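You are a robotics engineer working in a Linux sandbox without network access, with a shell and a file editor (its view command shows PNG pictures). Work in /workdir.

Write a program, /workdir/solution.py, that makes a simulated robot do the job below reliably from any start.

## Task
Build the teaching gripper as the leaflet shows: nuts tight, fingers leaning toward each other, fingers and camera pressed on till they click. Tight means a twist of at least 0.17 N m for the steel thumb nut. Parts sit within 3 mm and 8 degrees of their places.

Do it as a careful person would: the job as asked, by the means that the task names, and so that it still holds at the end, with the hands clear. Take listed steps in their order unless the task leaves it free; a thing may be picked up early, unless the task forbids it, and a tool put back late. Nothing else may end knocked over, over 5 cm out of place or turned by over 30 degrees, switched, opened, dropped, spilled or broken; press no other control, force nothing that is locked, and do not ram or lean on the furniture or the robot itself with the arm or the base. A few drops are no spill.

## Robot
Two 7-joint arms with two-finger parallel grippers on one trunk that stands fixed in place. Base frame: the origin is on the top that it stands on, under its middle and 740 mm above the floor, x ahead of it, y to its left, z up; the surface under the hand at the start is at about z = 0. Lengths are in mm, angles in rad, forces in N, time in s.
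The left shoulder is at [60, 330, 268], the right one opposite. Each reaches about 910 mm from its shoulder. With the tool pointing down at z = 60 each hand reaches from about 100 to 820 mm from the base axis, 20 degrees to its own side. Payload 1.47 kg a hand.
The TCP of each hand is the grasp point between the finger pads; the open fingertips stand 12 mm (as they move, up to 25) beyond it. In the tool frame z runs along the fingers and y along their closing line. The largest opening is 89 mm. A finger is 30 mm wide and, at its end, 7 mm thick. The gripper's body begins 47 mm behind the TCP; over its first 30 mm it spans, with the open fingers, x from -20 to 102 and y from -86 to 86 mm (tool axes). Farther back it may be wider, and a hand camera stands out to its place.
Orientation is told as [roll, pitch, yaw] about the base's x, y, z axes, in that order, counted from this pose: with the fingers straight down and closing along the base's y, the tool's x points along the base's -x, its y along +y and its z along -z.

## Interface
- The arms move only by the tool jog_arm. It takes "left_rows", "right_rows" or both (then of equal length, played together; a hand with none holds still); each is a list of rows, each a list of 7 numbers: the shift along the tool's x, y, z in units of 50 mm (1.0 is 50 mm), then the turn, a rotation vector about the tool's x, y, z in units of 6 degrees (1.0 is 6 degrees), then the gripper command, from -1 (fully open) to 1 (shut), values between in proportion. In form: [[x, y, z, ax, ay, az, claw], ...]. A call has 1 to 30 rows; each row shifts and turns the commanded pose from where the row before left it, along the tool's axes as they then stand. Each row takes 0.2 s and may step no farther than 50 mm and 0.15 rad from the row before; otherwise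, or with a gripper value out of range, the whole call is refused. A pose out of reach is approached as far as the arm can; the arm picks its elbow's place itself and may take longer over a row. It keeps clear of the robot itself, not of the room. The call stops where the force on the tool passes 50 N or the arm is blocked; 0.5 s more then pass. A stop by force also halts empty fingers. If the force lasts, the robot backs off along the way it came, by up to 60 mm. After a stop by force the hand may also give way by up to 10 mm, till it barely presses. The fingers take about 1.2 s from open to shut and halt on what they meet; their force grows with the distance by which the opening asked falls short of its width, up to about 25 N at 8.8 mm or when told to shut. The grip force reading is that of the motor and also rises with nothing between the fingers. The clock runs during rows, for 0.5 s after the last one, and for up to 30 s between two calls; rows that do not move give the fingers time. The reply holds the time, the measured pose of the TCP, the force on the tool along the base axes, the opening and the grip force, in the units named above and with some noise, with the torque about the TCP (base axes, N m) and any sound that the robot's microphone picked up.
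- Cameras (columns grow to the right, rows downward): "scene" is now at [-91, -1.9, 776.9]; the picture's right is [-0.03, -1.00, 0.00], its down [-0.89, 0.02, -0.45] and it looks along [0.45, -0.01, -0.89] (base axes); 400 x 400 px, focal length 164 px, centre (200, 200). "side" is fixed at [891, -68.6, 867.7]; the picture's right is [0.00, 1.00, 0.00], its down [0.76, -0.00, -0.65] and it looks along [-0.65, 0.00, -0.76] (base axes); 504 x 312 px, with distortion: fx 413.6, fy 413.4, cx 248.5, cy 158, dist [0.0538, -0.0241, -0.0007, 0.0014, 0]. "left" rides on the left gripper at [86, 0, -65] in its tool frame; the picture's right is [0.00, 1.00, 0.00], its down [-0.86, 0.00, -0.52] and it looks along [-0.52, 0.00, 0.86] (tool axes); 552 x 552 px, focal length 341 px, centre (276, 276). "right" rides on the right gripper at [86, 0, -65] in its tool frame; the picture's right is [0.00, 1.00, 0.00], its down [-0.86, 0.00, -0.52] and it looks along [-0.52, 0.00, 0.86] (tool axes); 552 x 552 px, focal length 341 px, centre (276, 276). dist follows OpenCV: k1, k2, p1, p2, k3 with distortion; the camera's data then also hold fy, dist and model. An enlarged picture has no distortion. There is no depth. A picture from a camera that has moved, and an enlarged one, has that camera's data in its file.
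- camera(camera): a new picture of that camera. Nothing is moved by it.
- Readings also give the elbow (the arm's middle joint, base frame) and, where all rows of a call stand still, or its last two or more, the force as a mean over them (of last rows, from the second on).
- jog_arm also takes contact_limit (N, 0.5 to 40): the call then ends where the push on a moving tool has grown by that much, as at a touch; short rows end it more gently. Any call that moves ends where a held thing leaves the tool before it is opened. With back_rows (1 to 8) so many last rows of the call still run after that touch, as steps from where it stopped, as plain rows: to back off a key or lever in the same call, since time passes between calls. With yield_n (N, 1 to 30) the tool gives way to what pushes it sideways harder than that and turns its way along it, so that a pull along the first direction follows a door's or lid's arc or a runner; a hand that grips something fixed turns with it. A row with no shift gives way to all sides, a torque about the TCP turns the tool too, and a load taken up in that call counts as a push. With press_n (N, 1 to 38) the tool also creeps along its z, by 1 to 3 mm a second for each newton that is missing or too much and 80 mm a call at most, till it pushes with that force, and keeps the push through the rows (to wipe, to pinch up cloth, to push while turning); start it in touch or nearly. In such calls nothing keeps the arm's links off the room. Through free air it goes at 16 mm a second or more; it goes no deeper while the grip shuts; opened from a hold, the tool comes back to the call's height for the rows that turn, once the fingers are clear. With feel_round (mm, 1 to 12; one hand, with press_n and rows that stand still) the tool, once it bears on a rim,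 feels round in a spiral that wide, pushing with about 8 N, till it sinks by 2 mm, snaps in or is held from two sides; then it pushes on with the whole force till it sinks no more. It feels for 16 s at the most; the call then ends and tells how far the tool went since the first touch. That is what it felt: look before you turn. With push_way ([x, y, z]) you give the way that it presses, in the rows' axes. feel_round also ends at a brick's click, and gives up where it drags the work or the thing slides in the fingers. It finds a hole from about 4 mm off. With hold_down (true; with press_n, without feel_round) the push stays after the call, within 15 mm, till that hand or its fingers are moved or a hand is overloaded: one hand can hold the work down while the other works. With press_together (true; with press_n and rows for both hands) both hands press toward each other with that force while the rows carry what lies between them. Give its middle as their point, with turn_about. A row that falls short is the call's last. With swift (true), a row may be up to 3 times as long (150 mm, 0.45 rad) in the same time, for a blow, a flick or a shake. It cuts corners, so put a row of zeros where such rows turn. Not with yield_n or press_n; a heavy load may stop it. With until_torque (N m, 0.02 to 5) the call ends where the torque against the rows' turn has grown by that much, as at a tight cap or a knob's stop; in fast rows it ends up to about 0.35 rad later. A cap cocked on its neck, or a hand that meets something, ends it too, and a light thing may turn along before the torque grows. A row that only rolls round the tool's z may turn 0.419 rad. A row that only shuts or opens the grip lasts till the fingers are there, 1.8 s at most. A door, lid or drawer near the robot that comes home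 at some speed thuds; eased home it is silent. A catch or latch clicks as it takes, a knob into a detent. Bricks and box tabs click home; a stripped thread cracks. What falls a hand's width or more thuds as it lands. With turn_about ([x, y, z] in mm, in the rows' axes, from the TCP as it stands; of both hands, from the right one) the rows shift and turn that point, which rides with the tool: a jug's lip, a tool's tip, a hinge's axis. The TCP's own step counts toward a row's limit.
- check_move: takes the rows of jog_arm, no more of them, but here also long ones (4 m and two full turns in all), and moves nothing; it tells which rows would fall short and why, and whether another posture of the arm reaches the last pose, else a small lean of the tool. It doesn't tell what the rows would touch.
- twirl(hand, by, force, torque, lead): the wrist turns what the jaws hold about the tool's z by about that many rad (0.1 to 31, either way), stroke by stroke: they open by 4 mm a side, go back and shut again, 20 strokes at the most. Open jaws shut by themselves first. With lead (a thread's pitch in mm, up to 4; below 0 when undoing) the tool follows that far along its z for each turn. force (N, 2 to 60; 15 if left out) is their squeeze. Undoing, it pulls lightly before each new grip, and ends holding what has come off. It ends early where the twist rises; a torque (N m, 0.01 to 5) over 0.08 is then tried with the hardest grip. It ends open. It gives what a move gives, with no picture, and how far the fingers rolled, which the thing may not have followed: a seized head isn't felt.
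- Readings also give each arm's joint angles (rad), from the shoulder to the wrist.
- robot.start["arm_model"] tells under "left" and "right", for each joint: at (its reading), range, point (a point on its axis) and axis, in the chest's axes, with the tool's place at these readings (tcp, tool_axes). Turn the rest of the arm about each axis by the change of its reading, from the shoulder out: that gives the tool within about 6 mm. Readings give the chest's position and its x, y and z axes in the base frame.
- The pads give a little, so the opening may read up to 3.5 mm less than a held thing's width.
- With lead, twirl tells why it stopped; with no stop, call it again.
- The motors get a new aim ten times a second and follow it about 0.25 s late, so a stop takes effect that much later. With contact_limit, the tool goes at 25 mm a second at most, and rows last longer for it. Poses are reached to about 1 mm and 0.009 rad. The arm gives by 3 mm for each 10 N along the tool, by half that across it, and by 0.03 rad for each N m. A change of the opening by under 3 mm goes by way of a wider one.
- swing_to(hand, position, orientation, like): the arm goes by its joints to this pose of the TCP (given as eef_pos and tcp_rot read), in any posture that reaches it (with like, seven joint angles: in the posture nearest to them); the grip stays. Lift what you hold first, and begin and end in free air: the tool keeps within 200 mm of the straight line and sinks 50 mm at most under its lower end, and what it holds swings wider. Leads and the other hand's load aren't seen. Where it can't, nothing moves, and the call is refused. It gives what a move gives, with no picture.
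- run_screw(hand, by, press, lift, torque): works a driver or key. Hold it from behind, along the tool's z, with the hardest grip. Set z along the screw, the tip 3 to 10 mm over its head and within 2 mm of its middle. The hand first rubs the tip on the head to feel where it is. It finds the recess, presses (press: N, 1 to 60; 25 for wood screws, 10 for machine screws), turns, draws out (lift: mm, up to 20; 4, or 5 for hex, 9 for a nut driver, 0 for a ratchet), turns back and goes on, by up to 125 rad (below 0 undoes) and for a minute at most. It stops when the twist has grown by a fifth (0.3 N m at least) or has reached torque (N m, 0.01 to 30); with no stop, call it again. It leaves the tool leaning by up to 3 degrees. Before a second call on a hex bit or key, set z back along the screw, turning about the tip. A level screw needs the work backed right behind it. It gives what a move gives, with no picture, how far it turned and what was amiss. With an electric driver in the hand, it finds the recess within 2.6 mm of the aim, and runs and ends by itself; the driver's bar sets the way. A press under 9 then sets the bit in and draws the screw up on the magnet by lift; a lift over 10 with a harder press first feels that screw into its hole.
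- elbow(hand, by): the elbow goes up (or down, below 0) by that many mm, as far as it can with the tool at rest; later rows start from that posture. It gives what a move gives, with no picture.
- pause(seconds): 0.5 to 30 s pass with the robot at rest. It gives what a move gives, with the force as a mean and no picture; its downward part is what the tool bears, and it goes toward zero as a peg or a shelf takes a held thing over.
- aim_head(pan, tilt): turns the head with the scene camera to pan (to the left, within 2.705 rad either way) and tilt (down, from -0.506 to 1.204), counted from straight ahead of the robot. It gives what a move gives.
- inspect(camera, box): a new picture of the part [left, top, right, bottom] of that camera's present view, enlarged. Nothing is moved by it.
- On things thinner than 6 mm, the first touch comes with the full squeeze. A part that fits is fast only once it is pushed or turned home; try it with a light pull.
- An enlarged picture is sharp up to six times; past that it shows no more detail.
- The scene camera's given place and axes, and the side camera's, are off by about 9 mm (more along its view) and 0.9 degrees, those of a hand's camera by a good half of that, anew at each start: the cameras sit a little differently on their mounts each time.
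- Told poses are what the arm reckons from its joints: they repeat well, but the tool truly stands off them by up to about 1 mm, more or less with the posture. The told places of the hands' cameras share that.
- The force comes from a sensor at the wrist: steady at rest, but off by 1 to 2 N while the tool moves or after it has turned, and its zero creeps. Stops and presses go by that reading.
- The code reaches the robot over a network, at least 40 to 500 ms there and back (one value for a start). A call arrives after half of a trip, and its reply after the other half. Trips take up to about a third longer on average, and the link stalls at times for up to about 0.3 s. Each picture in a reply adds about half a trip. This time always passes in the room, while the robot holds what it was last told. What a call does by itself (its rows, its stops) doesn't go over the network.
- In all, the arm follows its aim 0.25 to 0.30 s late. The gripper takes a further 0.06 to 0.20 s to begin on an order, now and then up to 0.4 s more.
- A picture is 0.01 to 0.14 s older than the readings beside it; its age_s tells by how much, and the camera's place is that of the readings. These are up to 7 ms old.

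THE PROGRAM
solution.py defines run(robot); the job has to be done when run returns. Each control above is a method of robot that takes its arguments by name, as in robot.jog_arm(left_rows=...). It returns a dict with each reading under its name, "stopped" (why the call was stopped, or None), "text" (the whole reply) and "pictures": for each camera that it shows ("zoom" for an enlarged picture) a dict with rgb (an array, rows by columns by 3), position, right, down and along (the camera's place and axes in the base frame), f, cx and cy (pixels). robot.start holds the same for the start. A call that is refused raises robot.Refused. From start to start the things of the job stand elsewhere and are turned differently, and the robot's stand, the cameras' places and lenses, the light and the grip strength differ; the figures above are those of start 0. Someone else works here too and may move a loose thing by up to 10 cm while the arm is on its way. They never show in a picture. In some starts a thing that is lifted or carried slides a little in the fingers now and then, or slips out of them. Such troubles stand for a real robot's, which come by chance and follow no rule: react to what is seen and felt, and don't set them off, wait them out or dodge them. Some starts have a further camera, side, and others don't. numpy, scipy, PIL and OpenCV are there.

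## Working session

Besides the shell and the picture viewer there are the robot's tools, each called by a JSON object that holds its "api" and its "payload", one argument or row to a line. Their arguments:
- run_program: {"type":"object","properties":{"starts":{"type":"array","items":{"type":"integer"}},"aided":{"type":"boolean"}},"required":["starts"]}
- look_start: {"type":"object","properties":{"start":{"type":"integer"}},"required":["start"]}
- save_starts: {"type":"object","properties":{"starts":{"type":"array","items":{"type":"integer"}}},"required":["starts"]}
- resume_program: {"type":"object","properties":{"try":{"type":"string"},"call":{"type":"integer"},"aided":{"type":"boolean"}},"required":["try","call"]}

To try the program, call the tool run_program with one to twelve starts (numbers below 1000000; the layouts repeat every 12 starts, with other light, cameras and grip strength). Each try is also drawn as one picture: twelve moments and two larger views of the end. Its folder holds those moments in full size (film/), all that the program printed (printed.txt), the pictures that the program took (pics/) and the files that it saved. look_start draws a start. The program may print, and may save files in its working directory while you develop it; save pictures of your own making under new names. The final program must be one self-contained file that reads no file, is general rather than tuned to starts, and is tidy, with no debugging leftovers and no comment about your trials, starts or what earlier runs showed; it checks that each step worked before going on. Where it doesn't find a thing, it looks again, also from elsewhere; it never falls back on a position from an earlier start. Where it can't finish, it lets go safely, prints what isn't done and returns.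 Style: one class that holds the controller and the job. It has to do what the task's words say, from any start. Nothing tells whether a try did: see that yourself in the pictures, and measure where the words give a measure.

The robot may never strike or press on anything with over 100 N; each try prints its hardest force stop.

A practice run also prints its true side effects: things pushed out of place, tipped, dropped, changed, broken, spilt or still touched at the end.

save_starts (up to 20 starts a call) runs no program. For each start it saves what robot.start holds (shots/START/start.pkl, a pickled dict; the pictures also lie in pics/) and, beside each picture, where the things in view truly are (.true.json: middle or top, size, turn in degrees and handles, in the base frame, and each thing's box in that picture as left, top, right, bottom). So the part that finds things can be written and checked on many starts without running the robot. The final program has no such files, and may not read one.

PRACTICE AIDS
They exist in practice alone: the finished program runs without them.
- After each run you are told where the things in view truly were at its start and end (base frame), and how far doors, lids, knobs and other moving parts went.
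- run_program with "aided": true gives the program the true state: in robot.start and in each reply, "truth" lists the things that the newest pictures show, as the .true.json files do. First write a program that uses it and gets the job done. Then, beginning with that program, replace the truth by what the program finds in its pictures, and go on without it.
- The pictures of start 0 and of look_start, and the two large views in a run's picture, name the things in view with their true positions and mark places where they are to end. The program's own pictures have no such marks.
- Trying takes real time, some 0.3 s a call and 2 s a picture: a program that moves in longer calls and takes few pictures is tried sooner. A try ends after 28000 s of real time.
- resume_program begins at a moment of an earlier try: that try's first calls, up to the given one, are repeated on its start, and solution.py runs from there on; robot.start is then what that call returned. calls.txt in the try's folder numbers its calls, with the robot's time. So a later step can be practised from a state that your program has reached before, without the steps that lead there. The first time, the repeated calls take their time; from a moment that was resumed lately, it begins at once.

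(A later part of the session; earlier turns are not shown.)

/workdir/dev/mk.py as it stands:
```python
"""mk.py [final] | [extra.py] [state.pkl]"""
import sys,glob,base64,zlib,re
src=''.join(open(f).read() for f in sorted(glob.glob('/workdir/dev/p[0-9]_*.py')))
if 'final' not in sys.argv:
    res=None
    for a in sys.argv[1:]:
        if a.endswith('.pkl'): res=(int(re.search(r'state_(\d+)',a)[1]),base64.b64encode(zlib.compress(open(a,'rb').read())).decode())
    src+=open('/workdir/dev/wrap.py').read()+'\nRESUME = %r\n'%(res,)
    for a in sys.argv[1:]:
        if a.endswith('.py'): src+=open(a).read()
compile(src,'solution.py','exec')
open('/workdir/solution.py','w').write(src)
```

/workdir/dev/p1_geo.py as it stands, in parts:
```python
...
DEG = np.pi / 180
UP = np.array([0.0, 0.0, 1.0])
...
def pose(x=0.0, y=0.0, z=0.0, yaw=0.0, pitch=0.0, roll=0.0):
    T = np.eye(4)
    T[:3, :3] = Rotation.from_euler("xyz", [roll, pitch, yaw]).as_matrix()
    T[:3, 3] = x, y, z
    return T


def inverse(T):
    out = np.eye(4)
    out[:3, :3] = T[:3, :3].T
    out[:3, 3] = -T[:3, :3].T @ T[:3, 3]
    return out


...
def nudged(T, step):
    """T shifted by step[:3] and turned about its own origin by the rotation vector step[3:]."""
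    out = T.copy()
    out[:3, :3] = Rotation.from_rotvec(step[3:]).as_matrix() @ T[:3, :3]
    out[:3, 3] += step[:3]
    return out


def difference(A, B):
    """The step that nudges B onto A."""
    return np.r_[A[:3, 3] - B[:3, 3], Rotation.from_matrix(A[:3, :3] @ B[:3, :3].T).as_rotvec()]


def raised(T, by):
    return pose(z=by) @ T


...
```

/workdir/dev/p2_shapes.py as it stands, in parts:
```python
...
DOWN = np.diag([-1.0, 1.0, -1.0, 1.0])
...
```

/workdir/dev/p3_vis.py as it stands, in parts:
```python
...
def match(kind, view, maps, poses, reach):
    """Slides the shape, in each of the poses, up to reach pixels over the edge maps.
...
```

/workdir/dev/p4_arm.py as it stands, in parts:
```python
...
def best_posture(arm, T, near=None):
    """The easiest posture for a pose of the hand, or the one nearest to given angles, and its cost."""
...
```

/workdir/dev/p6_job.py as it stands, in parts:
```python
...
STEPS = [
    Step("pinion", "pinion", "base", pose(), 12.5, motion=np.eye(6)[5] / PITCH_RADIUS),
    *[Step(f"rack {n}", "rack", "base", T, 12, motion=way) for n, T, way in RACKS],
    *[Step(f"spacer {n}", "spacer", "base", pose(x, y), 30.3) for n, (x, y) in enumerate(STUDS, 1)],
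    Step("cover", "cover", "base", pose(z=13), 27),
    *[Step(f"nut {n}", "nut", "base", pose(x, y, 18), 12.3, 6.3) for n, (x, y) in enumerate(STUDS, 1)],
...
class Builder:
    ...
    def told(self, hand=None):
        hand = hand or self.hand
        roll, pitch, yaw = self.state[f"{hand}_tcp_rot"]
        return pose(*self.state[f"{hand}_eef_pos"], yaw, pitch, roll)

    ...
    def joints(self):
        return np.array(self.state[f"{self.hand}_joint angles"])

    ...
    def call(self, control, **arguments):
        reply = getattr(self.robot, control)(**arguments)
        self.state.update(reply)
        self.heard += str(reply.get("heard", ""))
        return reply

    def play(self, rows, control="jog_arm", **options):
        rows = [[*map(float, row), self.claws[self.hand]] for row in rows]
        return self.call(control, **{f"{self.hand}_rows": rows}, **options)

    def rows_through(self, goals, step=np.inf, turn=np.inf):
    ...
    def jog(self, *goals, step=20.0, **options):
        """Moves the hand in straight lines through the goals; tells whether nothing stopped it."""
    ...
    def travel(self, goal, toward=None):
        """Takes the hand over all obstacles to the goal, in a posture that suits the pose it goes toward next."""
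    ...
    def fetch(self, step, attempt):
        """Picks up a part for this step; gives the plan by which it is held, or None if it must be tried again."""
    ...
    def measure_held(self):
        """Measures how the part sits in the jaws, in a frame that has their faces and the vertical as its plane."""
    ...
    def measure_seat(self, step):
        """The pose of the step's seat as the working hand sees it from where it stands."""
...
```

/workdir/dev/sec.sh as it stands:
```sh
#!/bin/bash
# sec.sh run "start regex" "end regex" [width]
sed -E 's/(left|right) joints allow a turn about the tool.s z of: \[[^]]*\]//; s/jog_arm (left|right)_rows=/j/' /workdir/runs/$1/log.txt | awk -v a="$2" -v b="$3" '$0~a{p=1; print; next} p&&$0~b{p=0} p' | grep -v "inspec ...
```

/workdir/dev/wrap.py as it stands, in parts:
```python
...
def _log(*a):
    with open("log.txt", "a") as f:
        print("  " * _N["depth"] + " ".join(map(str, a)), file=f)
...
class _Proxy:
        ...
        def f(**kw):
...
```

```bash
cd /workdir/dev; ./sec.sh 012_start17 ">place rack 2" ">do_step" 250; ./sec.sh 012_start19 ">do_step cover" ">do_step" 250 | head -14
```

```text
>place rack 2 Plan(3.6 left g[1.7 -0.0 38.7 0.0 -15.0 180.0] w16 pick[248.2 251.4 38.7 -0.0 -15.0 146.4] place[328.2 49.2 83.2 0.1 -15.0 -0.2])
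#126 j29 t274 [327.7, 48.8, 116.9] [  0.2 -14.9  -0.3] F[-1.2, 2.2, -2.6] M[-0.32, -0.27, -0.07] op 16.0 gf 25.9 
#127 j2 t275 [327.8, 48.8, 117.1] [  0.2 -14.9  -0.2] F[-1.18, 2.13, -2.54] M[-0.31, -0.24, -0.06] op 16.0 gf 25.4 
>measure_seat rack 2
truth [('rack', [342.0, 13.0, 98.0], 90.0, 0)]
FIT20 sight rack Fit([329.5 -49.2 45.0 0.2 -0.1 -0.1] sc 0.77 seen 0.38 n 201) moved [-0.01  0.55  0.64] [ 0.09 -0.04  0.13]
FIT21 measure_seat base Fit([329.7 0.4 44.6 0.0 -0.1 -0.3] sc 0.75 seen 0.53 n 664) moved [0.05 0.13 0.13] [-0.02 -0.07 -0.05]
<measure_seat [330.0 49.8 44.6 -0.0 0.1 179.7] 
>measure_held
truth [('rack', [342.0, 13.0, 98.0], 90.0, 0)]
FIT22 held_fit rack Fit([1.4 0.0 -39.1 0.1 0.3 179.5] sc 0.80 seen 0.82 n 523) moved [-0.17  0.01  0.1 ] [-0.11 -0.42 -0.54]
>settle [328.7 49.7 98.7 0.2 -14.7 0.2]
#131 j5 t279 [329.0, 49.6, 98.5] [  0.2 -14.8   0.3] F[-1.4, 2.0, -2.4] M[-0.3, -0.28, -0.07] op 16.0 gf 25.8 
>insert rack 2 [328.7 49.7 83.7 0.2 -14.7 0.2]
#132 j11 contact_limit=5 t281 [329.2, 49.5, 91.1] [  0.2 -14.9   0.2] F[-0.1, 0.0, 0.7] M[0.06, 0.0, 0.03] op 16.0 gf 25.1   STOP:row 6 : touch
#133 j5 press_n=10 feel_round=3 push_way=[0.26, -0.0, 0.97] t298 [327.2, 50.1, 84.3] [ -0.1 -15.3  -0.9] F[0.08, -0.13, 7.0] M[-0.05, 0.01, 0.02] op 16.0 gf 25.9 the left tool went since the first touch: [-2.7, 0.9, -6.3]
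<insert True 
>release rack 2 [328.7 49.7 83.7 0.2 -14.7 0.2]
>let_go
#134 j3 t300 [327.2, 50.3, 84.4] [  0.  -15.2  -0.9] F[0.27, 0.13, -0.14] M[0.0, 0.03, 0.01] op 24.0 gf 0.0 
#135 j7 t302 [306.3, 53.3, 152.4] [ -0.1 -14.8   0.1] F[0.3, 0.0, -0.4] M[0.0, 0.02, 0.0] op 24.0 gf 0.1 
>confirm rack 2 0.00
truth []
FIT23 sight rack Fit([329.9 50.2 44.5 -0.1 0.0 179.8] sc 0.00 seen 0.00 n 0) moved [0. 0. 0.] [0. 0. 0.]
>face (rack, [329.9 49.7 44.5 -0.1 0.0 179.8]) 200 unlike=(view)
#138 j30 t312 [338.9, -6.5, 177.9] [  0.  -20.3  90.1] F[0.7, -1.5, 1.6] M[0.15, 0.11, 0.04] op 24.0 gf 0.0 
<face True 
truth [('pinion', [330.0, 0.0, 51.0], 163.0, 0), ('rack', [316.0, -21.0, 65.0], -90.0, 0), ('rack', [341.0, 14.0, 68.0], 89.0, 10)]
FIT24 sight rack Fit([330.1 60.5 44.7 0.0 0.0 179.2] sc 0.45 seen 0.86 n 517) moved [ 0.21 10.27  0.23] [-0.08 -0.01 -0.52]
<confirm True cpu 4
<place True cpu 6
<do_step True cpu 12
>do_step cover
>fetch cover 0
>plan (cover, [414.2 -251.8 16.5 0.1 0.0 177.1]) cover {left,right}
<plan (Plan(1.4 right g[0.0 0.0 8.3 0.0 0.0 90.0] w80 pick[414.2 -251.8 24.9 0.0 -0.1 -92.9] place[329.7 -0.3 65.9 0.1 -0.0 -89.9]), True) 
#242 j30 t562 [170.7, 660.1, 329.3] [  0.   -0.2 130.1] F[-0.2, 0.0, 0.1] M[0.0, -0.02, 0.01] op 24.0 gf 0.0 
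>face (cover, [414.2 -251.8 16.5 0.1 0.0 177.1]) 313.32 [414.2 -251.8 24.9 0.0 -0.1 -92.9]
#244 j30 t570 [422.5, -281.5, 138.5] [  0.1  -0.1 -95. ] F[-0.1, 0.6, 0.5] M[-0.08, -0.01, 0.0] op 24.0 gf 0.1 
#245 j4 t571 [413.9, -251.4, 105.0] [  0.2   0.1 -93. ] F[0.0, 0.4, 0.4] M[-0.06, 0.0, -0.01] op 24.0 gf 0.1 
<face True 
>search cover [ 414.2  -251.81   19.03]
>look_about cover [ 414.2  -251.81   19.03]
>face (spacer, [414.2 -251.8 19.0 0.0 0.0 0.0]) 290 unlike=()
#248 j12 t577 [411.9, -251.8, 226.4] [ -0.3   4.6 -89.9] F[0.0, 0.2, 0.5] M[-0.05, 0.01, -0.01] op 24.0 gf 0.0 
<face True 
```

```bash
cd /workdir/dev; ./sec.sh 012_start13 ">place cover" ">set_down" 230 | grep -v "^>meas\|^>insert" | head -24;  grep -h "feel_round" -B14 ../runs/01[12]*/log.txt | awk '/>insert/{k=$2" "$3} /feel_round/{ if (k ~ /rack|cover/) {sub(/.*first touch:/,""); print k, substr($0,1,90)}}' | head -30; for s in 17 19 21; do grep -B1 "SHORT" ../runs/012_start$s/log.txt | grep travel | sed 's/^ *//' ; done
```

```text
>place cover Plan(1.6 right g[0.0 0.0 8.3 0.0 0.0 90.0] w80 pick[417.0 -181.1 24.1 -0.0 -0.0 -83.5] place[329.9 0.0 65.7 0.1 0.0 -89.9])
#240 j26 t552 [330.5, 0.6, 114.6] [  0.    0.  -89.7] F[0.2, 0.4, -0.9] M[-0.04, 0.03, 0.0] op 79.9 gf 27.1 
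#241 j2 t554 [330.5, 0.6, 114.7] [  0.    0.  -89.7] F[0.23, 0.44, -0.9] M[-0.06, 0.03, 0.0] op 79.9 gf 27.2 
truth [('pinion', [330.0, 0.0, 51.0], -12.0, 0), ('rack', [343.0, 14.0, 65.0], 90.0, 0), ('rack', [317.0, -14.0, 65.0], -90.0, 0), ('cover', [331.0, -31.0, 108.0], -90.0, 0)]
FIT46 measure_seat base Fit([330.0 -0.1 44.4 0.0 -0.1 0.1] sc 0.96 seen 0.02 n 26) moved [ 0.01 -0.11  0.02] [ 0. -0. -0.]
<measure_seat [330.0 -0.1 57.4 0.0 -0.1 0.1] 
truth [('pinion', [330.0, 0.0, 51.0], -12.0, 0), ('rack', [343.0, 14.0, 65.0], 90.0, 0), ('rack', [317.0, -14.0, 65.0], -90.0, 0), ('cover', [331.0, -31.0, 108.0], -90.0, 0)]
FIT47 held_fit cover Fit([0.3 -0.1 -9.1 0.2 0.0 90.1] sc 0.56 seen 0.85 n 407) moved [-0.   -0.05  0.12] [-0.03  0.16  0.05]
>settle [330.0 0.3 96.5 0.1 -0.2 -89.9]
#245 j5 t558 [330.3, -0.5, 96.0] [  0.    0.  -90.2] F[0.2, 0.5, -0.8] M[-0.05, 0.03, 0.01] op 79.9 gf 26.5 
#246 j5 t559 [330.1, 0.8, 96.2] [  0.    0.  -90.2] F[0.1, 0.1, -0.9] M[0.0, 0.02, 0.0] op 79.9 gf 26.9 
#247 j5 t561 [330.3, 0.3, 96.2] [  0.   -0.5 -89.7] F[0.1, 0.4, -0.7] M[-0.03, 0.02, 0.0] op 79.9 gf 27.3 
#248 j19 contact_limit=5 t563 [330.8, 1.0, 93.7] [  0.1  -0.2 -89.6] F[-0.1, -0.1, 0.2] M[0.0, -0.02, -0.01] op 79.9 gf 26.8   STOP:row 4 : touch
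#249 j5 press_n=10 feel_round=3 push_way=[0.0, -0.0, 1.0] t580 [327.7, 0.7, 93.6] [  0.6  -0.1 -90.7] F[-0.21, -0.33, 6.94] M[-0.09, -0.01, 0.09] op 79.9 gf 27.2 the right tool went since the first touch: [-3.0, 0.1, 0.0]
#250 j5 press_n=10 feel_round=3 push_way=[0.0, -0.01, 1.0] t597 [327.8, 2.9, 93.6] [  0.4  -0.1 -90.4] F[-0.27, -0.32, 7.02] M[-0.07, 0.01, 0.0] op 79.9 gf 27.3 the right tool went since the first touch: [0.1, 2.5, 0.0]
<insert False 
#251 j6 t599 [326.9, 2.0, 110.0] [  0.3  -0.1 -90. ] F[-0.1, 0.0, -1.3] M[0.03, -0.02, -0.01] op 79.9 gf 27.2 
#252 j2 t600 [326.9, 1.9, 109.9] [  0.3  -0.1 -90. ] F[-0.22, -0.11, -1.26] M[0.04, -0.01, 0.0] op 79.9 gf 27.0 
truth [('pinion', [330.0, 0.0, 51.0], -10.0, 0), ('rack', [343.0, 16.0, 65.0], 90.0, 0), ('rack', [317.0, -15.0, 65.0], -90.0, 0), ('cover', [327.0, -29.0, 104.0], -90.0, 0)]
FIT48 measure_seat base Fit([329.9 -0.4 44.4 0.0 -0.1 0.1] sc 0.90 seen 0.05 n 58) moved [-0.06 -0.41  0.03] [ 0.    0.02 -0.02]
<measure_seat [329.9 -0.4 57.4 0.0 -0.1 0.1] 
truth [('pinion', [330.0, 0.0, 51.0], -10.0, 0), ('rack', [343.0, 16.0, 65.0], 90.0, 0), ('rack', [317.0, -15.0, 65.0], -90.0, 0), ('cover', [327.0, -29.0, 104.0], -90.0, 0)]
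FIT49 held_fit cover Fit([0.4 -0.0 -9.0 0.0 0.1 90.0] sc 0.56 seen 0.85 n 407) moved [0.01 0.01 0.04] [-0.04  0.01 -0.01]
>settle [329.9 0.0 96.4 0.2 -0.2 -89.9]
rack 1  [-1.2, 0.3, -6.9]  STOP:row 5 : it sank and bears again, or is held from two sides
rack 2  [-3.5, -0.9, -6.1]  STOP:row 5 : it sank and bears again, or is held from two sides
rack 1  [-1.1, 0.7, -6.9]  STOP:row 5 : it sank and bears again, or is held from two sides
cover [330.0  [-3.0, 0.1, 0.0]
cover [330.0  [0.1, 2.5, 0.0]
cover [329.9  [0.0, 3.3, 0.0]
cover [329.9  [-0.1, 3.0, 0.0]
cover [330.1  [-2.7, -0.2, 0.0]
cover [330.1  [0.1, 3.2, 0.0]
rack 1  [0.0, 1.0, 0.1]  STOP:row 5 : it sank and bears again, or is held from two sides
cover [330.3  [2.2, -3.2, -8.9]  STOP:row 5 : it sank and bears again, or is held from two sides
cover [330.3  [-4.0, -2.4, 0.0]
cover [330.4  [-0.4, -0.5, -15.3]  STOP:row 5 : it sank and bears again, or is held from two sides
cover [330.4  [-1.5, -0.6, 0.1]  STOP:row 5 : it sank and bears again, or is held from two sides
cover [330.2  [0.9, -2.4, -9.7]  STOP:row 5 : it sank and bears again, or is held from two sides
cover [330.2  [-5.4, 0.6, 0.3]  STOP:row 5 : it sank and bears again, or is held from two sides
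rack 2  [-2.7, 0.9, -6.3]
rack 2  [-1.5, -1.5, -6.9]  STOP:row 5 : it sank and bears again, or is held from two sides
cover [330.2  [-0.1, 2.5, -2.0]
cover [330.2  [-3.2, -0.3, -2.0]
cover [330.1  [0.0, 3.0, -2.1]
cover [330.1  [-2.1, 0.1, -2.1]
cover [329.8  [0.1, 3.0, -2.1]
cover [329.8  [-0.9, 4.6, -14.9]  STOP:row 5 : it sank and bears again, or is held from two sides
>travel [166.5 211.9 185.0 0.0 -8.0 156.8]
>travel [164.4 178.3 115.3 -0.0 -15.0 156.8]
>travel [182.9 205.8 183.2 0.0 -8.0 -172.0]
>travel [164.3 226.6 185.5 0.0 -8.0 128.4]
>travel [172.5 236.2 185.5 0.0 -8.0 158.4]
>travel [157.4 188.8 176.8 0.0 -20.0 98.4]
>travel [188.1 214.9 85.3 0.0 22.0 8.4] [167.7 211.9 34.3 0.0 22.0 8.4]
>travel [165.9 210.9 90.5 0.0 0.0 8.0] [165.9 210.9 35.5 0.0 0.0 8.0]
>travel [179.0 228.0 157.9 0.0 5.0 -90.0]
```

```bash
cd /workdir/dev; cat > t.py <<'E'
import glob,re,numpy as np
np.set_printoptions(precision=1,suppress=True)
num=lambda s:[float(x) for x in re.findall(r'-?\d+\.\d*',s)]
for d in sorted(glob.glob('/workdir/runs/01[12]*')):
    L=[l.strip() for l in open(d+'/log.txt')]
    for i,l in enumerate(L):
        if l.startswith('>insert rack'):
            goal=num(l); t=num(L[i+1].split('[',1)[1])[:6]
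            seat=num(next(x for x in L[i::-1] if x.startswith('<measure_s')))
            held=next(x for x in L[i::-1] if re.match(r'FIT\d+ (measure_held|held_fit)',x)); mv=num(held.split('moved')[1])
            fin=next(x for x in L[i:] if re.match(r'FIT\d+ (finish|sight)',x)); f=num(fin)
            print(d[-11:],l[8:14],'FEEL' if 'feel' in L[i+2] else '    ','hand',goal[4:6],'err',np.array(t)[[0,1,5]]-np.array(goal)[[0,1,5]],'seat',seat[0],seat[5],'held mv',np.array(mv)[[0,1,4,5]],'fin',f[0],f[5],f[6])
E
python t.py
```

```text
011_start12 rack 1 FEEL hand [0.4, 0.3] err [ 0.7 -0.9  0.1] seat 330.6 -0.0 held mv [ 1.   0.1 -0.5 -0.4] fin 330.2 -0.5 0.86
011_start12 rack 2 FEEL hand [-0.1, 0.2] err [ 0.7  0.1 -0.4] seat 330.5 179.9 held mv [-0.1  0.   0.  -0.2] fin 329.6 -179.5 0.55
011_start14 rack 1      hand [0.3, -179.9] err [  0.5  -0.3 359.9] seat 330.3 0.0 held mv [ 0.3 -0.  -0.2 -0.1] fin 331.0 -0.0 0.78
011_start14 rack 2      hand [0.0, 0.0] err [ 0.6 -1.  -0.2] seat 329.9 179.9 held mv [-0.4 -0.1 -0.1 -0.1] fin 330.0 -179.9 0.8
011_start15 rack 1      hand [0.7, -0.2] err [ 0.3 -0.3  0. ] seat 330.2 -0.3 held mv [ 0.2  0.1 -0.8 -0.1] fin 329.9 -0.5 0.84
011_start15 rack 2      hand [0.7, -179.9] err [  0.4  -0.3 359.9] seat 330.0 179.7 held mv [ 1.3  0.1 -0.6 -0.4] fin 330.5 179.7 0.84
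011_start16 rack 1      hand [0.2, 179.9] err [ 0.4 -1.   0. ] seat 329.6 -0.0 held mv [ 0.2 -0.  -0.1  0. ] fin 329.8 -0.1 0.77
011_start16 rack 2      hand [-15.2, -90.1] err [0.2 0.8 0. ] seat 330.4 179.9 held mv [ 0.3  0.1  0.2 -0.1] fin 330.7 179.7 0.83
011_start19 rack 1 FEEL hand [0.4, 179.9] err [ 0.4  0.1 -0.1] seat 329.6 0.0 held mv [-1.  -0.  -0.4  0.1] fin 329.3 -0.6 0.77
011_start19 rack 2      hand [-14.9, -90.3] err [0.2 0.1 0.1] seat 329.9 -180.0 held mv [ 0.1 -0.1 -0.1  0.3] fin 330.5 179.9 0.86
011_start20 rack 1      hand [0.2, -179.6] err [ 0.4 -0.5 -0.1] seat 280.4 -0.0 held mv [-0.4  0.  -0.1 -0.4] fin 280.7 0.1 0.76
011_start20 rack 2      hand [-14.9, 0.3] err [ 0.3  0.6 -0.1] seat 279.7 -179.7 held mv [-0.1 -0.1 -0.2  0.1] fin 279.7 -179.7 0.76
011_start22 rack 1      hand [0.1, 179.8] err [0.1 0.2 0. ] seat 329.2 0.0 held mv [ 0.2  0.  -0.2  0.2] fin 329.0 -0.1 0.74
011_start22 rack 2      hand [0.7, 179.8] err [   0.3    0.  -359.5] seat 329.4 179.9 held mv [ 0.1 -0.  -0.7  0.1] fin 329.4 -179.7 0.81
011_start23 rack 1      hand [0.2, 180.0] err [ 0.6 -0.6 -0.1] seat 330.2 -0.2 held mv [-0.1  0.  -0.2 -0.1] fin 330.7 -0.2 0.72
011_start23 rack 2      hand [-29.6, -0.0] err [ 0.4 -0.7 -0.1] seat 330.2 179.8 held mv [-0.1  0.1 -0.4 -0.2] fin 329.9 179.9 0.81
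012_start13 rack 1      hand [0.2, 179.8] err [ 0.5 -0.2 -0.2] seat 329.5 -0.2 held mv [ 0.3  0.1 -0.2 -0. ] fin 329.6 -0.4 0.76
012_start13 rack 2      hand [-21.9, 0.0] err [-0.1 -0.6 -0.3] seat 330.3 179.7 held mv [-0.2  0.  -0.2 -0.3] fin 330.5 179.3 0.73
012_start15 rack 1 FEEL hand [0.8, -0.3] err [ 0.4 -0.4 -0.2] seat 330.0 -0.4 held mv [-0.   0.2 -0.9 -0.1] fin 330.5 -0.4 0.85
012_start15 rack 2      hand [0.5, -90.1] err [ 0.3  0.  -0.1] seat 330.2 179.6 held mv [-0.   0.1 -0.5 -0.3] fin 330.5 179.5 0.85
012_start17 rack 1      hand [-14.7, -179.8] err [0.5 0.6 0. ] seat 330.4 0.0 held mv [-0.3 -0.1 -0.3 -0.2] fin 330.7 0.2 0.74
012_start17 rack 2 FEEL hand [-14.7, 0.2] err [ 0.5 -0.2  0. ] seat 330.0 179.7 held mv [-0.2  0.  -0.4 -0.5] fin 329.9 179.8 0.0
012_start19 rack 1      hand [15.3, -89.8] err [ 0.  -0.2  0.1] seat 330.9 -0.1 held mv [-0.7  0.  -0.2 -0.3] fin 331.1 0.3 0.63
012_start19 rack 2 FEEL hand [-0.0, 0.2] err [0.7 0.8 0.3] seat 330.7 179.9 held mv [-0.3  0.  -0.1 -0.2] fin 330.1 -179.8 0.79
012_start21 rack 1      hand [-0.1, -179.9] err [0.  0.5 0. ] seat 330.4 -0.1 held mv [ 0.1  0.1  0.2 -0.2] fin 330.2 -0.4 0.75
012_start21 rack 2      hand [-14.6, 0.0] err [-0.4  0.9 -0.1] seat 330.4 -179.9 held mv [-0.  -0.  -0.5  0.1] fin 330.4 -180.0 0.8
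```

```bash
cd /workdir/dev; cat > x_rack.py <<'E'

def MAIN(b):
    step = STEPS[2]
    plan = b.fetch(step, 0)
    above = raised(plan.place, step.entry + 22)
    b.travel(above, plan.place)
    for method, dx, dy, dyaw in (("w", 1.3, 0, 0), ("w", -1.3, 0, 0), ("w", 0, 1, 1.2), ("w", 0.5, -1, -1.2), ("w", 0.3, 3.9, 0), ("f", 1.3, 0, 0), ("f", -1.3, 0, 0)):
        seat = b.measure_seat(step); b.measure_held()
        goal = nudged(seat @ inverse(b.held.pose), np.array([dx, dy, 0, 0, 0, dyaw * DEG]))
        b.jog(raised(goal, 15), step=6)
        b.jog(raised(b.aim, -19), step=2, contact_limit=3)
        _log("TRIAL", method, dx, dy, dyaw, "first", difference(b.told(), goal)[:3])
        axes = (b.aim @ DOWN)[:3, :3]; down = -UP @ axes
        if method == "f":
            b.play(np.zeros((5, 6)), press_n=3, feel_round=2, push_way=down.tolist())
        else:
            t = np.linspace(0, 1, 31); amp = np.minimum(2.2 * t + 0.5, 8 * (1 - t))
            path = np.c_[amp * np.sin(2 * np.pi * 3 * t), 0.5 * amp * np.sin(2 * np.pi * 2 * t), 0 * t]
            turn = np.outer(0.6 * DEG * amp * np.sin(2 * np.pi * 1.5 * t), UP)
            b.play(np.c_[np.diff(path, axis=0) @ axes / 50, np.diff(turn, axis=0) @ axes / (6 * DEG)], press_n=3, push_way=down.tolist())
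        b.aim = b.told()
        _log("TRIAL then", difference(b.told(), goal)[:3])
        b.measure_held()
        _log("TRIAL seated", difference(b.told() @ b.held.pose, seat) * [1, 1, 1, 57, 57, 57])
        b.jog(raised(b.aim, 30), step=5)
    b.travel(pose(300, 300, 200, 1.0))
    _log("Q", b.joints(), b.state["left_elbow"])
    b.call("elbow", hand="left", by=-100); _log("Q", b.joints(), b.state["left_elbow"])
    b.call("elbow", hand="left", by=-100); _log("Q", b.joints(), b.state["left_elbow"])
    b.call("elbow", hand="left", by=300); _log("Q", b.joints(), b.state["left_elbow"], best_posture(b.arms["left"], b.told())[0])
E
ls ../runs/012_start17/state_01*; python mk.py x_rack.py ../runs/012_start17/state_0108.pkl; sed -n '108,111p' ../runs/012_start17/calls.txt | cut -c1-150; grep "#10[789] " ../runs/012_start17/log.txt | cut -c1-100; grep -B12 "SHORT" ../runs/012_start21/log.txt | grep "<plan\|SHORT\|>travel" | sed 's/^ *//' | cut -c1-210 | head -24
```

```text
../runs/012_start17/state_0108.pkl
../runs/012_start17/state_0139.pkl
../runs/012_start17/state_0160.pkl
../runs/012_start17/state_0190.pkl
108 228.9 s inspect
109 232.5 s check_move
110 239.2 s jog_arm
111 240.1 s jog_arm
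          #107 jog_arm right_rows=7 t229 [354.7, -49.8, 156.0] [   0.1  -15.  -179.8] F[-0.4, 0.5, -
        #108 inspect camera=right box=[75, 126, 365, 416] 
<plan (Plan(4.3 right g[-0.0 -4.8 37.8 0.0 -15.0 90.0] w16 pick[169.4 207.9 37.7 0.0 -15.0 98.4] place[330.3 52.6 82.6 0.1 -15.1 -90.1]), True) 
>travel [170.3 660.0 330.0 0.0 0.0 130.0]
>travel [164.3 226.6 185.5 0.0 -8.0 128.4]
#115 SHORT of {'right_rows': 29} right hand would fall short: row 27, 28, 29 (row 27: the arm would meet the other arm; short by 39.0 mm and 0.052 rad; no clear posture reaches the last pose from here; it does 
#116 SHORT of {'right_rows': 29} right hand would fall short: row 27, 28, 29 (row 27: the arm would meet the other arm; short by 37.0 mm and 0.052 rad; no clear posture reaches the last pose from here; it does 
>travel [172.5 236.2 185.5 0.0 -8.0 158.4]
#120 SHORT of {'right_rows': 29} right hand would fall short: row 27, 28, 29 (row 27: the arm would meet the other arm; short by 33.0 mm and 0.035 rad; no clear posture reaches the last pose from here; it does 
#121 SHORT of {'right_rows': 29} right hand would fall short: row 27, 28, 29 (row 27: the arm would meet the other arm; short by 29.0 mm and 0.035 rad; no clear posture reaches the last pose from here; it does 
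#125 SHORT of {'right_rows': 3} right hand would fall short: row 2, 3 (row 2: the arm would meet the other arm; short by 136.0 mm and 0.0 rad; no clear posture reaches the last pose from here; it does with the 
>travel [157.4 188.8 176.8 0.0 -20.0 98.4]
#126 SHORT of {'right_rows': 18} right hand would fall short: row 2, 3, 4, 5, 6, 7, 8 (row 2: the arm would meet the other arm; short by 11.0 mm and 0.052 rad; another posture of the arm reaches the last pose)
#127 SHORT of {'right_rows': 17} right hand would fall short: row 2, 3, 4, 5, 6, 7 (row 2: the arm would meet the other arm; short by 7.0 mm and 0.052 rad; another posture of the arm reaches the last pose)
>travel [204.0 223.7 176.8 0.0 -20.0 158.4]
<plan (Plan(4.4 right g[-1.7 0.0 34.3 0.0 22.0 0.0] w16 pick[167.7 211.9 34.3 0.0 22.0 8.4] place[331.4 48.5 78.7 0.0 22.1 -179.9]), True) 
>travel [188.1 214.9 85.3 0.0 22.0 8.4] [167.7 211.9 34.3 0.0 22.0 8.4]
#135 SHORT of {'right_rows': 29} right hand would fall short: row 28, 29 (row 28: the arm would meet the other arm; short by 175.0 mm and 0.0 rad; another posture of the arm reaches the last pose)
#136 SHORT of {'right_rows': 29} right hand would fall short: row 28, 29 (row 28: the arm would meet the other arm; short by 174.0 mm and 0.0 rad; another posture of the arm reaches the last pose)
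#140 SHORT of {'right_rows': 3} right hand would fall short: row 2, 3 (row 2: the arm would meet the other arm; short by 170.0 mm and 0.0 rad; another posture of the arm reaches the last pose)
>travel [213.8 215.5 185.0 0.0 -20.0 158.4]
<plan (Plan(5.0 left g[-4.0 0.0 35.4 0.0 0.0 0.0] w16 pick[165.9 210.9 35.5 0.0 0.0 8.0] place[334.3 47.8 80.3 0.1 0.1 179.9]), True) 
>travel [165.9 210.9 90.5 0.0 0.0 8.0] [165.9 210.9 35.5 0.0 0.0 8.0]
#149 SHORT of {'left_rows': 29} left hand would fall short: row 29 (row 29: joint 2, 4 at its end (1 is at the shoulder); short by 29.0 mm and 0.0 rad; another posture of the arm reaches the last pose)
#150 SHORT of {'left_rows': 29} left hand would fall short: row 29 (row 29: joint 2, 4 at its end (1 is at the shoulder); short by 29.0 mm and 0.0 rad; another posture of the arm reaches the last pose)
>travel [249.0 248.3 139.8 0.0 -35.0 180.0]
```

```bash
cd /workdir/dev; cat >> x_rack.py <<'E'
    rng = np.random.default_rng(0); out = []
    for yaw in (-20, 20, 60, 100, 140, 180, 220, 260):
        if not b.travel(pose(340, 0, 200, yaw * DEG)): continue
        b.call("elbow", hand="left", by=200)
        for k in range(36):
            tgt, dirs = [((60, -330), (0, 80)), ((0, 0), (-30, 30)), ((60, 330), (-70, 20))][k % 3]
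            a, z, pitch = rng.uniform(*dirs) * DEG, rng.choice([30, 30, 90, 150, 220]), rng.choice([-40, -30, -20, -10, 0, 0, 10, 20, 35])
            P = lambda x, y: pose(x, y, z, (yaw + k - 18) * DEG, pitch * DEG)
            A, B = P(tgt[0] + 330 * np.cos(a), tgt[1] + 330 * np.sin(a)), P(*tgt)
            rows = [[*map(float, r), b.claws[b.hand]] for r in b.rows_through([A, B])]
            out.append((k % 3, A, B, b.robot._r.check_move(left_rows=rows)["text"]))
    _pk.dump(out, open("bound.pkl", "wb"))
E
python mk.py x_rack.py ../runs/012_start17/state_0108.pkl
```

```text
(no output)
```

{"api": "resume_program", "payload": {
  "try": "012_start17",
  "call": 108,
  "aided": true
}}

```text
start 17: the program ran to its end; ended at 470 s after 384 calls; force stops 0; side effects: gripper rack is still touched; picture: runs/013_start17/film.png
truly, at the start (base frame, mm): brass pinion middle [238.0, 195.0, 6.0], turned -123.0 degrees; toothed rack middle [143.0, 227.0, 20.0], turned -113.0 degrees; toothed rack middle [256.0, 290.0, 20.0], turned -123.0 degrees; spacer middle [237.0, -149.0, 7.0], turned -117.0 degrees; spacer middle [322.0, -229.0, 7.0], turned -81.0 degrees; spacer middle [276.0, -165.0, 7.0], turned -73.0 degrees; spacer middle [258.0, -231.0, 7.0], turned -61.0 degrees; slotted cover middle [407.0, -276.0, 19.0], turned -98.0 degrees; rubber tip middle [164.0, 24.0, 12.0], turned -66.0 degrees; rubber tip middle [215.0, 6.0, 12.0], turned -113.0 degrees; steel thumb nut middle [157.0, -240.0, 8.0], turned -84.0 degrees; steel thumb nut middle [194.0, -374.0, 8.0], turned -108.0 degrees; steel thumb nut middle [265.0, -278.0, 8.0], turned -72.0 degrees; steel thumb nut middle [294.0, -381.0, 8.0], turned -64.0 degrees; gripper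 finger middle [351.0, 258.0, 34.0], turned -62.0 degrees; gripper finger middle [494.0, 220.0, 34.0], turned -114.0 degrees
truly, at the end (base frame, mm): brass pinion middle [330.0, 0.0, 51.0], turned 166.0 degrees; toothed rack middle [316.0, -20.0, 65.0], turned -90.0 degrees; toothed rack middle [303.0, -4.0, 178.0], turned -10.0 degrees; spacer middle [237.0, -149.0, 7.0], turned -117.0 degrees; spacer middle [322.0, -229.0, 7.0], turned -81.0 degrees; spacer middle [276.0, -165.0, 7.0], turned -73.0 degrees; spacer middle [258.0, -231.0, 7.0], turned -61.0 degrees; slotted cover middle [407.0, -276.0, 19.0], turned -98.0 degrees; rubber tip middle [164.0, 24.0, 12.0], turned -66.0 degrees; rubber tip middle [215.0, 6.0, 12.0], turned -113.0 degrees; steel thumb nut middle [157.0, -240.0, 8.0], turned -84.0 degrees; steel thumb nut middle [194.0, -374.0, 8.0], turned -108.0 degrees; steel thumb nut middle [265.0, -278.0, 8.0], turned -72.0 degrees; steel thumb nut middle [294.0, -381.0, 8.0], turned -64.0 degrees; gripper finger middle [351.0, 258.0, 34.0], turned -62.0 degrees; gripper finger middle [494.0, 220.0, 34.0], turned -114.0 degrees
undone: None
built 2 t 466.2 calls 204 cpu 25
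```

```bash
cd /workdir/dev; ls; wc -l p*.py; cat x_rack.py; grep "TRIAL\|^Q\|elbow\|press_n" ../runs/013_start17/log.txt | cut -c1-260 | head -120
```

```text
a.txt
an.py
b.txt
cal.pkl
ed.py
fit_base.py
fit_jaw.py
fit_parts.py
fv.py
he0_left.npy
he0_right.npy
lib.py
mini.py
mk.py
old1
p1_geo.py
p2_shapes.py
p3_vis.py
p4_arm.py
p5_plan.py
p6_job.py
pfit.py
sec.sh
sheet.py
t.py
t_cal.py
t_col.py
t_det.py
t_plan.py
wrap.py
x_chk.py
x_collect.py
x_drop.py
x_rack.py
  150 p1_geo.py
  179 p2_shapes.py
  387 p3_vis.py
  113 p4_arm.py
  157 p5_plan.py
  726 p6_job.py
   35 pfit.py
 1747 total

def MAIN(b):
    step = STEPS[2]
    plan = b.fetch(step, 0)
    above = raised(plan.place, step.entry + 22)
    b.travel(above, plan.place)
    for method, dx, dy, dyaw in (("w", 1.3, 0, 0), ("w", -1.3, 0, 0), ("w", 0, 1, 1.2), ("w", 0.5, -1, -1.2), ("w", 0.3, 3.9, 0), ("f", 1.3, 0, 0), ("f", -1.3, 0, 0)):
        seat = b.measure_seat(step); b.measure_held()
        goal = nudged(seat @ inverse(b.held.pose), np.array([dx, dy, 0, 0, 0, dyaw * DEG]))
        b.jog(raised(goal, 15), step=6)
        b.jog(raised(b.aim, -19), step=2, contact_limit=3)
        _log("TRIAL", method, dx, dy, dyaw, "first", difference(b.told(), goal)[:3])
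        axes = (b.aim @ DOWN)[:3, :3]; down = -UP @ axes
        if method == "f":
            b.play(np.zeros((5, 6)), press_n=3, feel_round=2, push_way=down.tolist())
        else:
            t = np.linspace(0, 1, 31); amp = np.minimum(2.2 * t + 0.5, 8 * (1 - t))
            path = np.c_[amp * np.sin(2 * np.pi * 3 * t), 0.5 * amp * np.sin(2 * np.pi * 2 * t), 0 * t]
            turn = np.outer(0.6 * DEG * amp * np.sin(2 * np.pi * 1.5 * t), UP)
            b.play(np.c_[np.diff(path, axis=0) @ axes / 50, np.diff(turn, axis=0) @ axes / (6 * DEG)], press_n=3, push_way=down.tolist())
        b.aim = b.told()
        _log("TRIAL then", difference(b.told(), goal)[:3])
        b.measure_held()
        _log("TRIAL seated", difference(b.told() @ b.held.pose, seat) * [1, 1, 1, 57, 57, 57])
        b.jog(raised(b.aim, 30), step=5)
    b.travel(pose(300, 300, 200, 1.0))
    _log("Q", b.joints(), b.state["left_elbow"])
    b.call("elbow", hand="left", by=-100); _log("Q", b.joints(), b.state["left_elbow"])
    b.call("elbow", hand="left", by=-100); _log("Q", b.joints(), b.state["left_elbow"])
    b.call("elbow", hand="left", by=300); _log("Q", b.joints(), b.state["left_elbow"], best_posture(b.arms["left"], b.told())[0])
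    rng = np.random.default_rng(0); out = []
    for yaw in (-20, 20, 60, 100, 140, 180, 220, 260):
        if not b.travel(pose(340, 0, 200, yaw * DEG)): continue
        b.call("elbow", hand="left", by=200)
        for k in range(36):
            tgt, dirs = [((60, -330), (0, 80)), ((0, 0), (-30, 30)), ((60, 330), (-70, 20))][k % 3]
            a, z, pitch = rng.uniform(*dirs) * DEG, rng.choice([30, 30, 90, 150, 220]), rng.choice([-40, -30, -20, -10, 0, 0, 10, 20, 35])
            P = lambda x, y: pose(x, y, z, (yaw + k - 18) * DEG, pitch * DEG)
            A, B = P(tgt[0] + 330 * np.cos(a), tgt[1] + 330 * np.sin(a)), P(*tgt)
            rows = [[*map(float, r), b.claws[b.hand]] for r in b.rows_through([A, B])]
            out.append((k % 3, A, B, b.robot._r.check_move(left_rows=rows)["text"]))
    _pk.dump(out, open("bound.pkl", "wb"))
TRIAL w 1.3 0 0 first [0.42 0.4  7.62]
#131 jog_arm left_rows=30 press_n=3 push_way=[0.26, 0.0, 0.97] t286 [330.2, 49.5, 90.6] [  0.  -14.8  -0.3] F[-0.6, -1.1, 2.4] M[0.03, -0.13, -0.02] op 16.0 gf 25.9 
TRIAL then [ 0.62 -0.3   7.52]
TRIAL seated [ 1.94 -0.27  7.66  0.   -0.1  -0.32]
TRIAL w -1.3 0 0 first [0.45 0.75 7.34]
#138 jog_arm left_rows=30 press_n=3 push_way=[0.25, 0.01, 0.97] t300 [327.4, 49.4, 83.5] [ -0.1 -14.7   0.2] F[3.0, 0.4, 1.8] M[0.06, -0.1, 0.0] op 16.0 gf 25.7 
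TRIAL then [ 0.35 -0.25  0.54]
TRIAL seated [-0.83 -0.25  0.92  0.04  0.3   0.11]
TRIAL w 0 1 1.2 first [0.12 0.17 7.76]
#145 jog_arm left_rows=30 press_n=3 push_way=[0.25, 0.0, 0.97] t315 [327.7, 50.8, 83.7] [  0.  -14.5   1.3] F[-1.9, 1.1, 5.0] M[0.14, -0.07, -0.07] op 16.0 gf 26.1 
TRIAL then [-0.98  0.07  0.56]
TRIAL seated [-1.18  1.17  1.21 -0.01  0.58  0.51]
TRIAL w 0.5 -1 -1.2 first [1.29 0.81 8.04]
#152 jog_arm left_rows=30 press_n=3 push_way=[0.24, -0.0, 0.97] t330 [329.8, 49.3, 90.5] [  0.2 -14.5  -0.5] F[0.1, 0.3, 3.2] M[0.0, -0.08, 0.02] op 16.0 gf 26.3 
TRIAL then [0.39 0.41 7.84]
TRIAL seated [ 1.18 -0.55  7.83  0.12 -0.34 -0.81]
TRIAL w 0.3 3.9 0 first [ 0.93 -0.41 12.15]
#159 jog_arm left_rows=30 press_n=3 push_way=[0.24, 0.0, 0.97] t344 [329.2, 53.7, 83.8] [  0.1 -13.6   0.3] F[-3.2, 0.5, 2.8] M[-0.02, -0.06, -0.07] op 16.0 gf 26.1 
TRIAL then [-0.17 -0.31  0.65]
TRIAL seated [-0.24  3.59  0.72 -0.14  0.34 -0.03]
TRIAL f 1.3 0 0 first [0.73 0.51 7.59]
#166 jog_arm left_rows=5 press_n=3 feel_round=2 push_way=[0.24, 0.0, 0.97] t370 [331.7, 56.6, 90.5] [  0.1 -14.2   3.5] F[0.32, -0.1, 2.64] M[0.03, -0.07, -0.01] op 16.0 gf 25.6 the left tool went since the first touch: [0.8, 1.8, -0.1]
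TRIAL then [1.63 2.21 7.49]
TRIAL seated [ 3.23  2.21  7.41 -0.04 -0.28  3.69]
TRIAL f -1.3 0 0 first [ 0.5  -0.1   0.26]
#173 jog_arm left_rows=5 press_n=3 feel_round=2 push_way=[0.24, 0.0, 0.97] t382 [328.6, 58.1, 83.7] [  0.  -14.1  -0.1] F[0.05, 0.5, 2.92] M[-0.02, 0.05, -0.01] op 16.0 gf 25.9 the left tool went since the first touch: [0.7, 1.3, 0.0]  STOP:row 5 : it sank and
TRIAL then [1.3  1.2  0.46]
TRIAL seated [ 0.06  1.13  0.56 -0.07 -0.2   0.  ]
Q [ 0.05 -0.83  0.07  2.78  0.05  1.19 -2.07] [-119.9, 335.9, 504.8]
#178 elbow by=-100 t392 [300.3, 300.4, 200.0] [ 0.2  0.2 57.1] F[0.8, -0.8, 1.0] M[0.14, 0.11, -0.01] op 16.0 gf 26.4 
Q [-0.9  -1.21  0.78  2.72  0.72  1.53 -2.75] [-73.1, 102.0, 406.0]
#179 elbow by=-100 t393 [300.4, 300.4, 200.5] [ 0.2  0.2 57.1] F[1.0, -0.8, 0.9] M[0.13, 0.15, -0.02] op 16.0 gf 26.1 left hand out of reach, approached as far as the arm can: row 1
Q [-0.9  -1.21  0.78  2.72  0.72  1.52 -2.75] [-74.0, 102.9, 406.0]
#180 elbow by=300 t395 [300.0, 300.7, 200.0] [ 0.2  0.2 57.1] F[0.7, -0.8, 1.0] M[0.13, 0.11, 0.0] op 16.0 gf 25.8 left hand out of reach, approached as far as the arm can: row 1
Q [-0.14 -0.84  0.23  2.78  0.18  1.2  -2.2 ] [-122.2, 293.1, 500.9] [ 0.15 -0.82 -0.03  2.78 -0.02  1.19 -2.  ]
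#183 elbow by=200 t402 [340.9, -0.2, 199.6] [ -0.1  -0.1 -19.7] F[0.4, 1.0, -1.3] M[-0.14, 0.05, -0.01] op 16.0 gf 26.3 left hand out of reach, approached as far as the arm can: row 1
#186 elbow by=200 t411 [340.7, -0.2, 199.5] [ 0.1 -0.1 19.7] F[0.4, -0.1, 0.3] M[0.03, 0.05, 0.0] op 16.0 gf 25.7 left hand out of reach, approached as far as the arm can: row 1
#189 elbow by=200 t420 [339.5, -0.2, 200.2] [ 0.   0.1 60.3] F[1.0, -0.3, 0.7] M[0.05, 0.15, -0.02] op 16.0 gf 25.9 left hand out of reach, approached as far as the arm can: row 1
#192 elbow by=200 t429 [339.3, 0.3, 200.0] [-0.1 -0.1 99.9] F[1.2, -1.0, 1.6] M[0.16, 0.21, -0.02] op 16.0 gf 25.4 left hand out of reach, approached as far as the arm can: row 1
#195 elbow by=200 t438 [340.1, -0.3, 200.1] [  0.   -0.1 139.9] F[1.5, -1.4, 2.6] M[0.22, 0.23, -0.02] op 16.0 gf 25.8 left hand out of reach, approached as far as the arm can: row 1
#198 elbow by=200 t448 [340.4, 0.1, 199.6] [   0.     0.2 -179.8] F[1.2, -1.8, 2.6] M[0.27, 0.18, -0.02] op 16.0 gf 26.2 left hand out of reach, approached as far as the arm can: row 1
#201 elbow by=200 t457 [340.1, 0.4, 199.8] [  -0.2   -0.2 -140. ] F[1.2, -1.8, 2.1] M[0.28, 0.19, -0.02] op 16.0 gf 25.7 left hand out of reach, approached as far as the arm can: row 1
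#204 elbow by=200 t466 [340.1, -0.6, 200.1] [   0.3   -0.1 -100.3] F[0.8, -1.1, 2.1] M[0.18, 0.12, -0.03] op 16.0 gf 26.1 left hand out of reach, approached as far as the arm can: row 1
```

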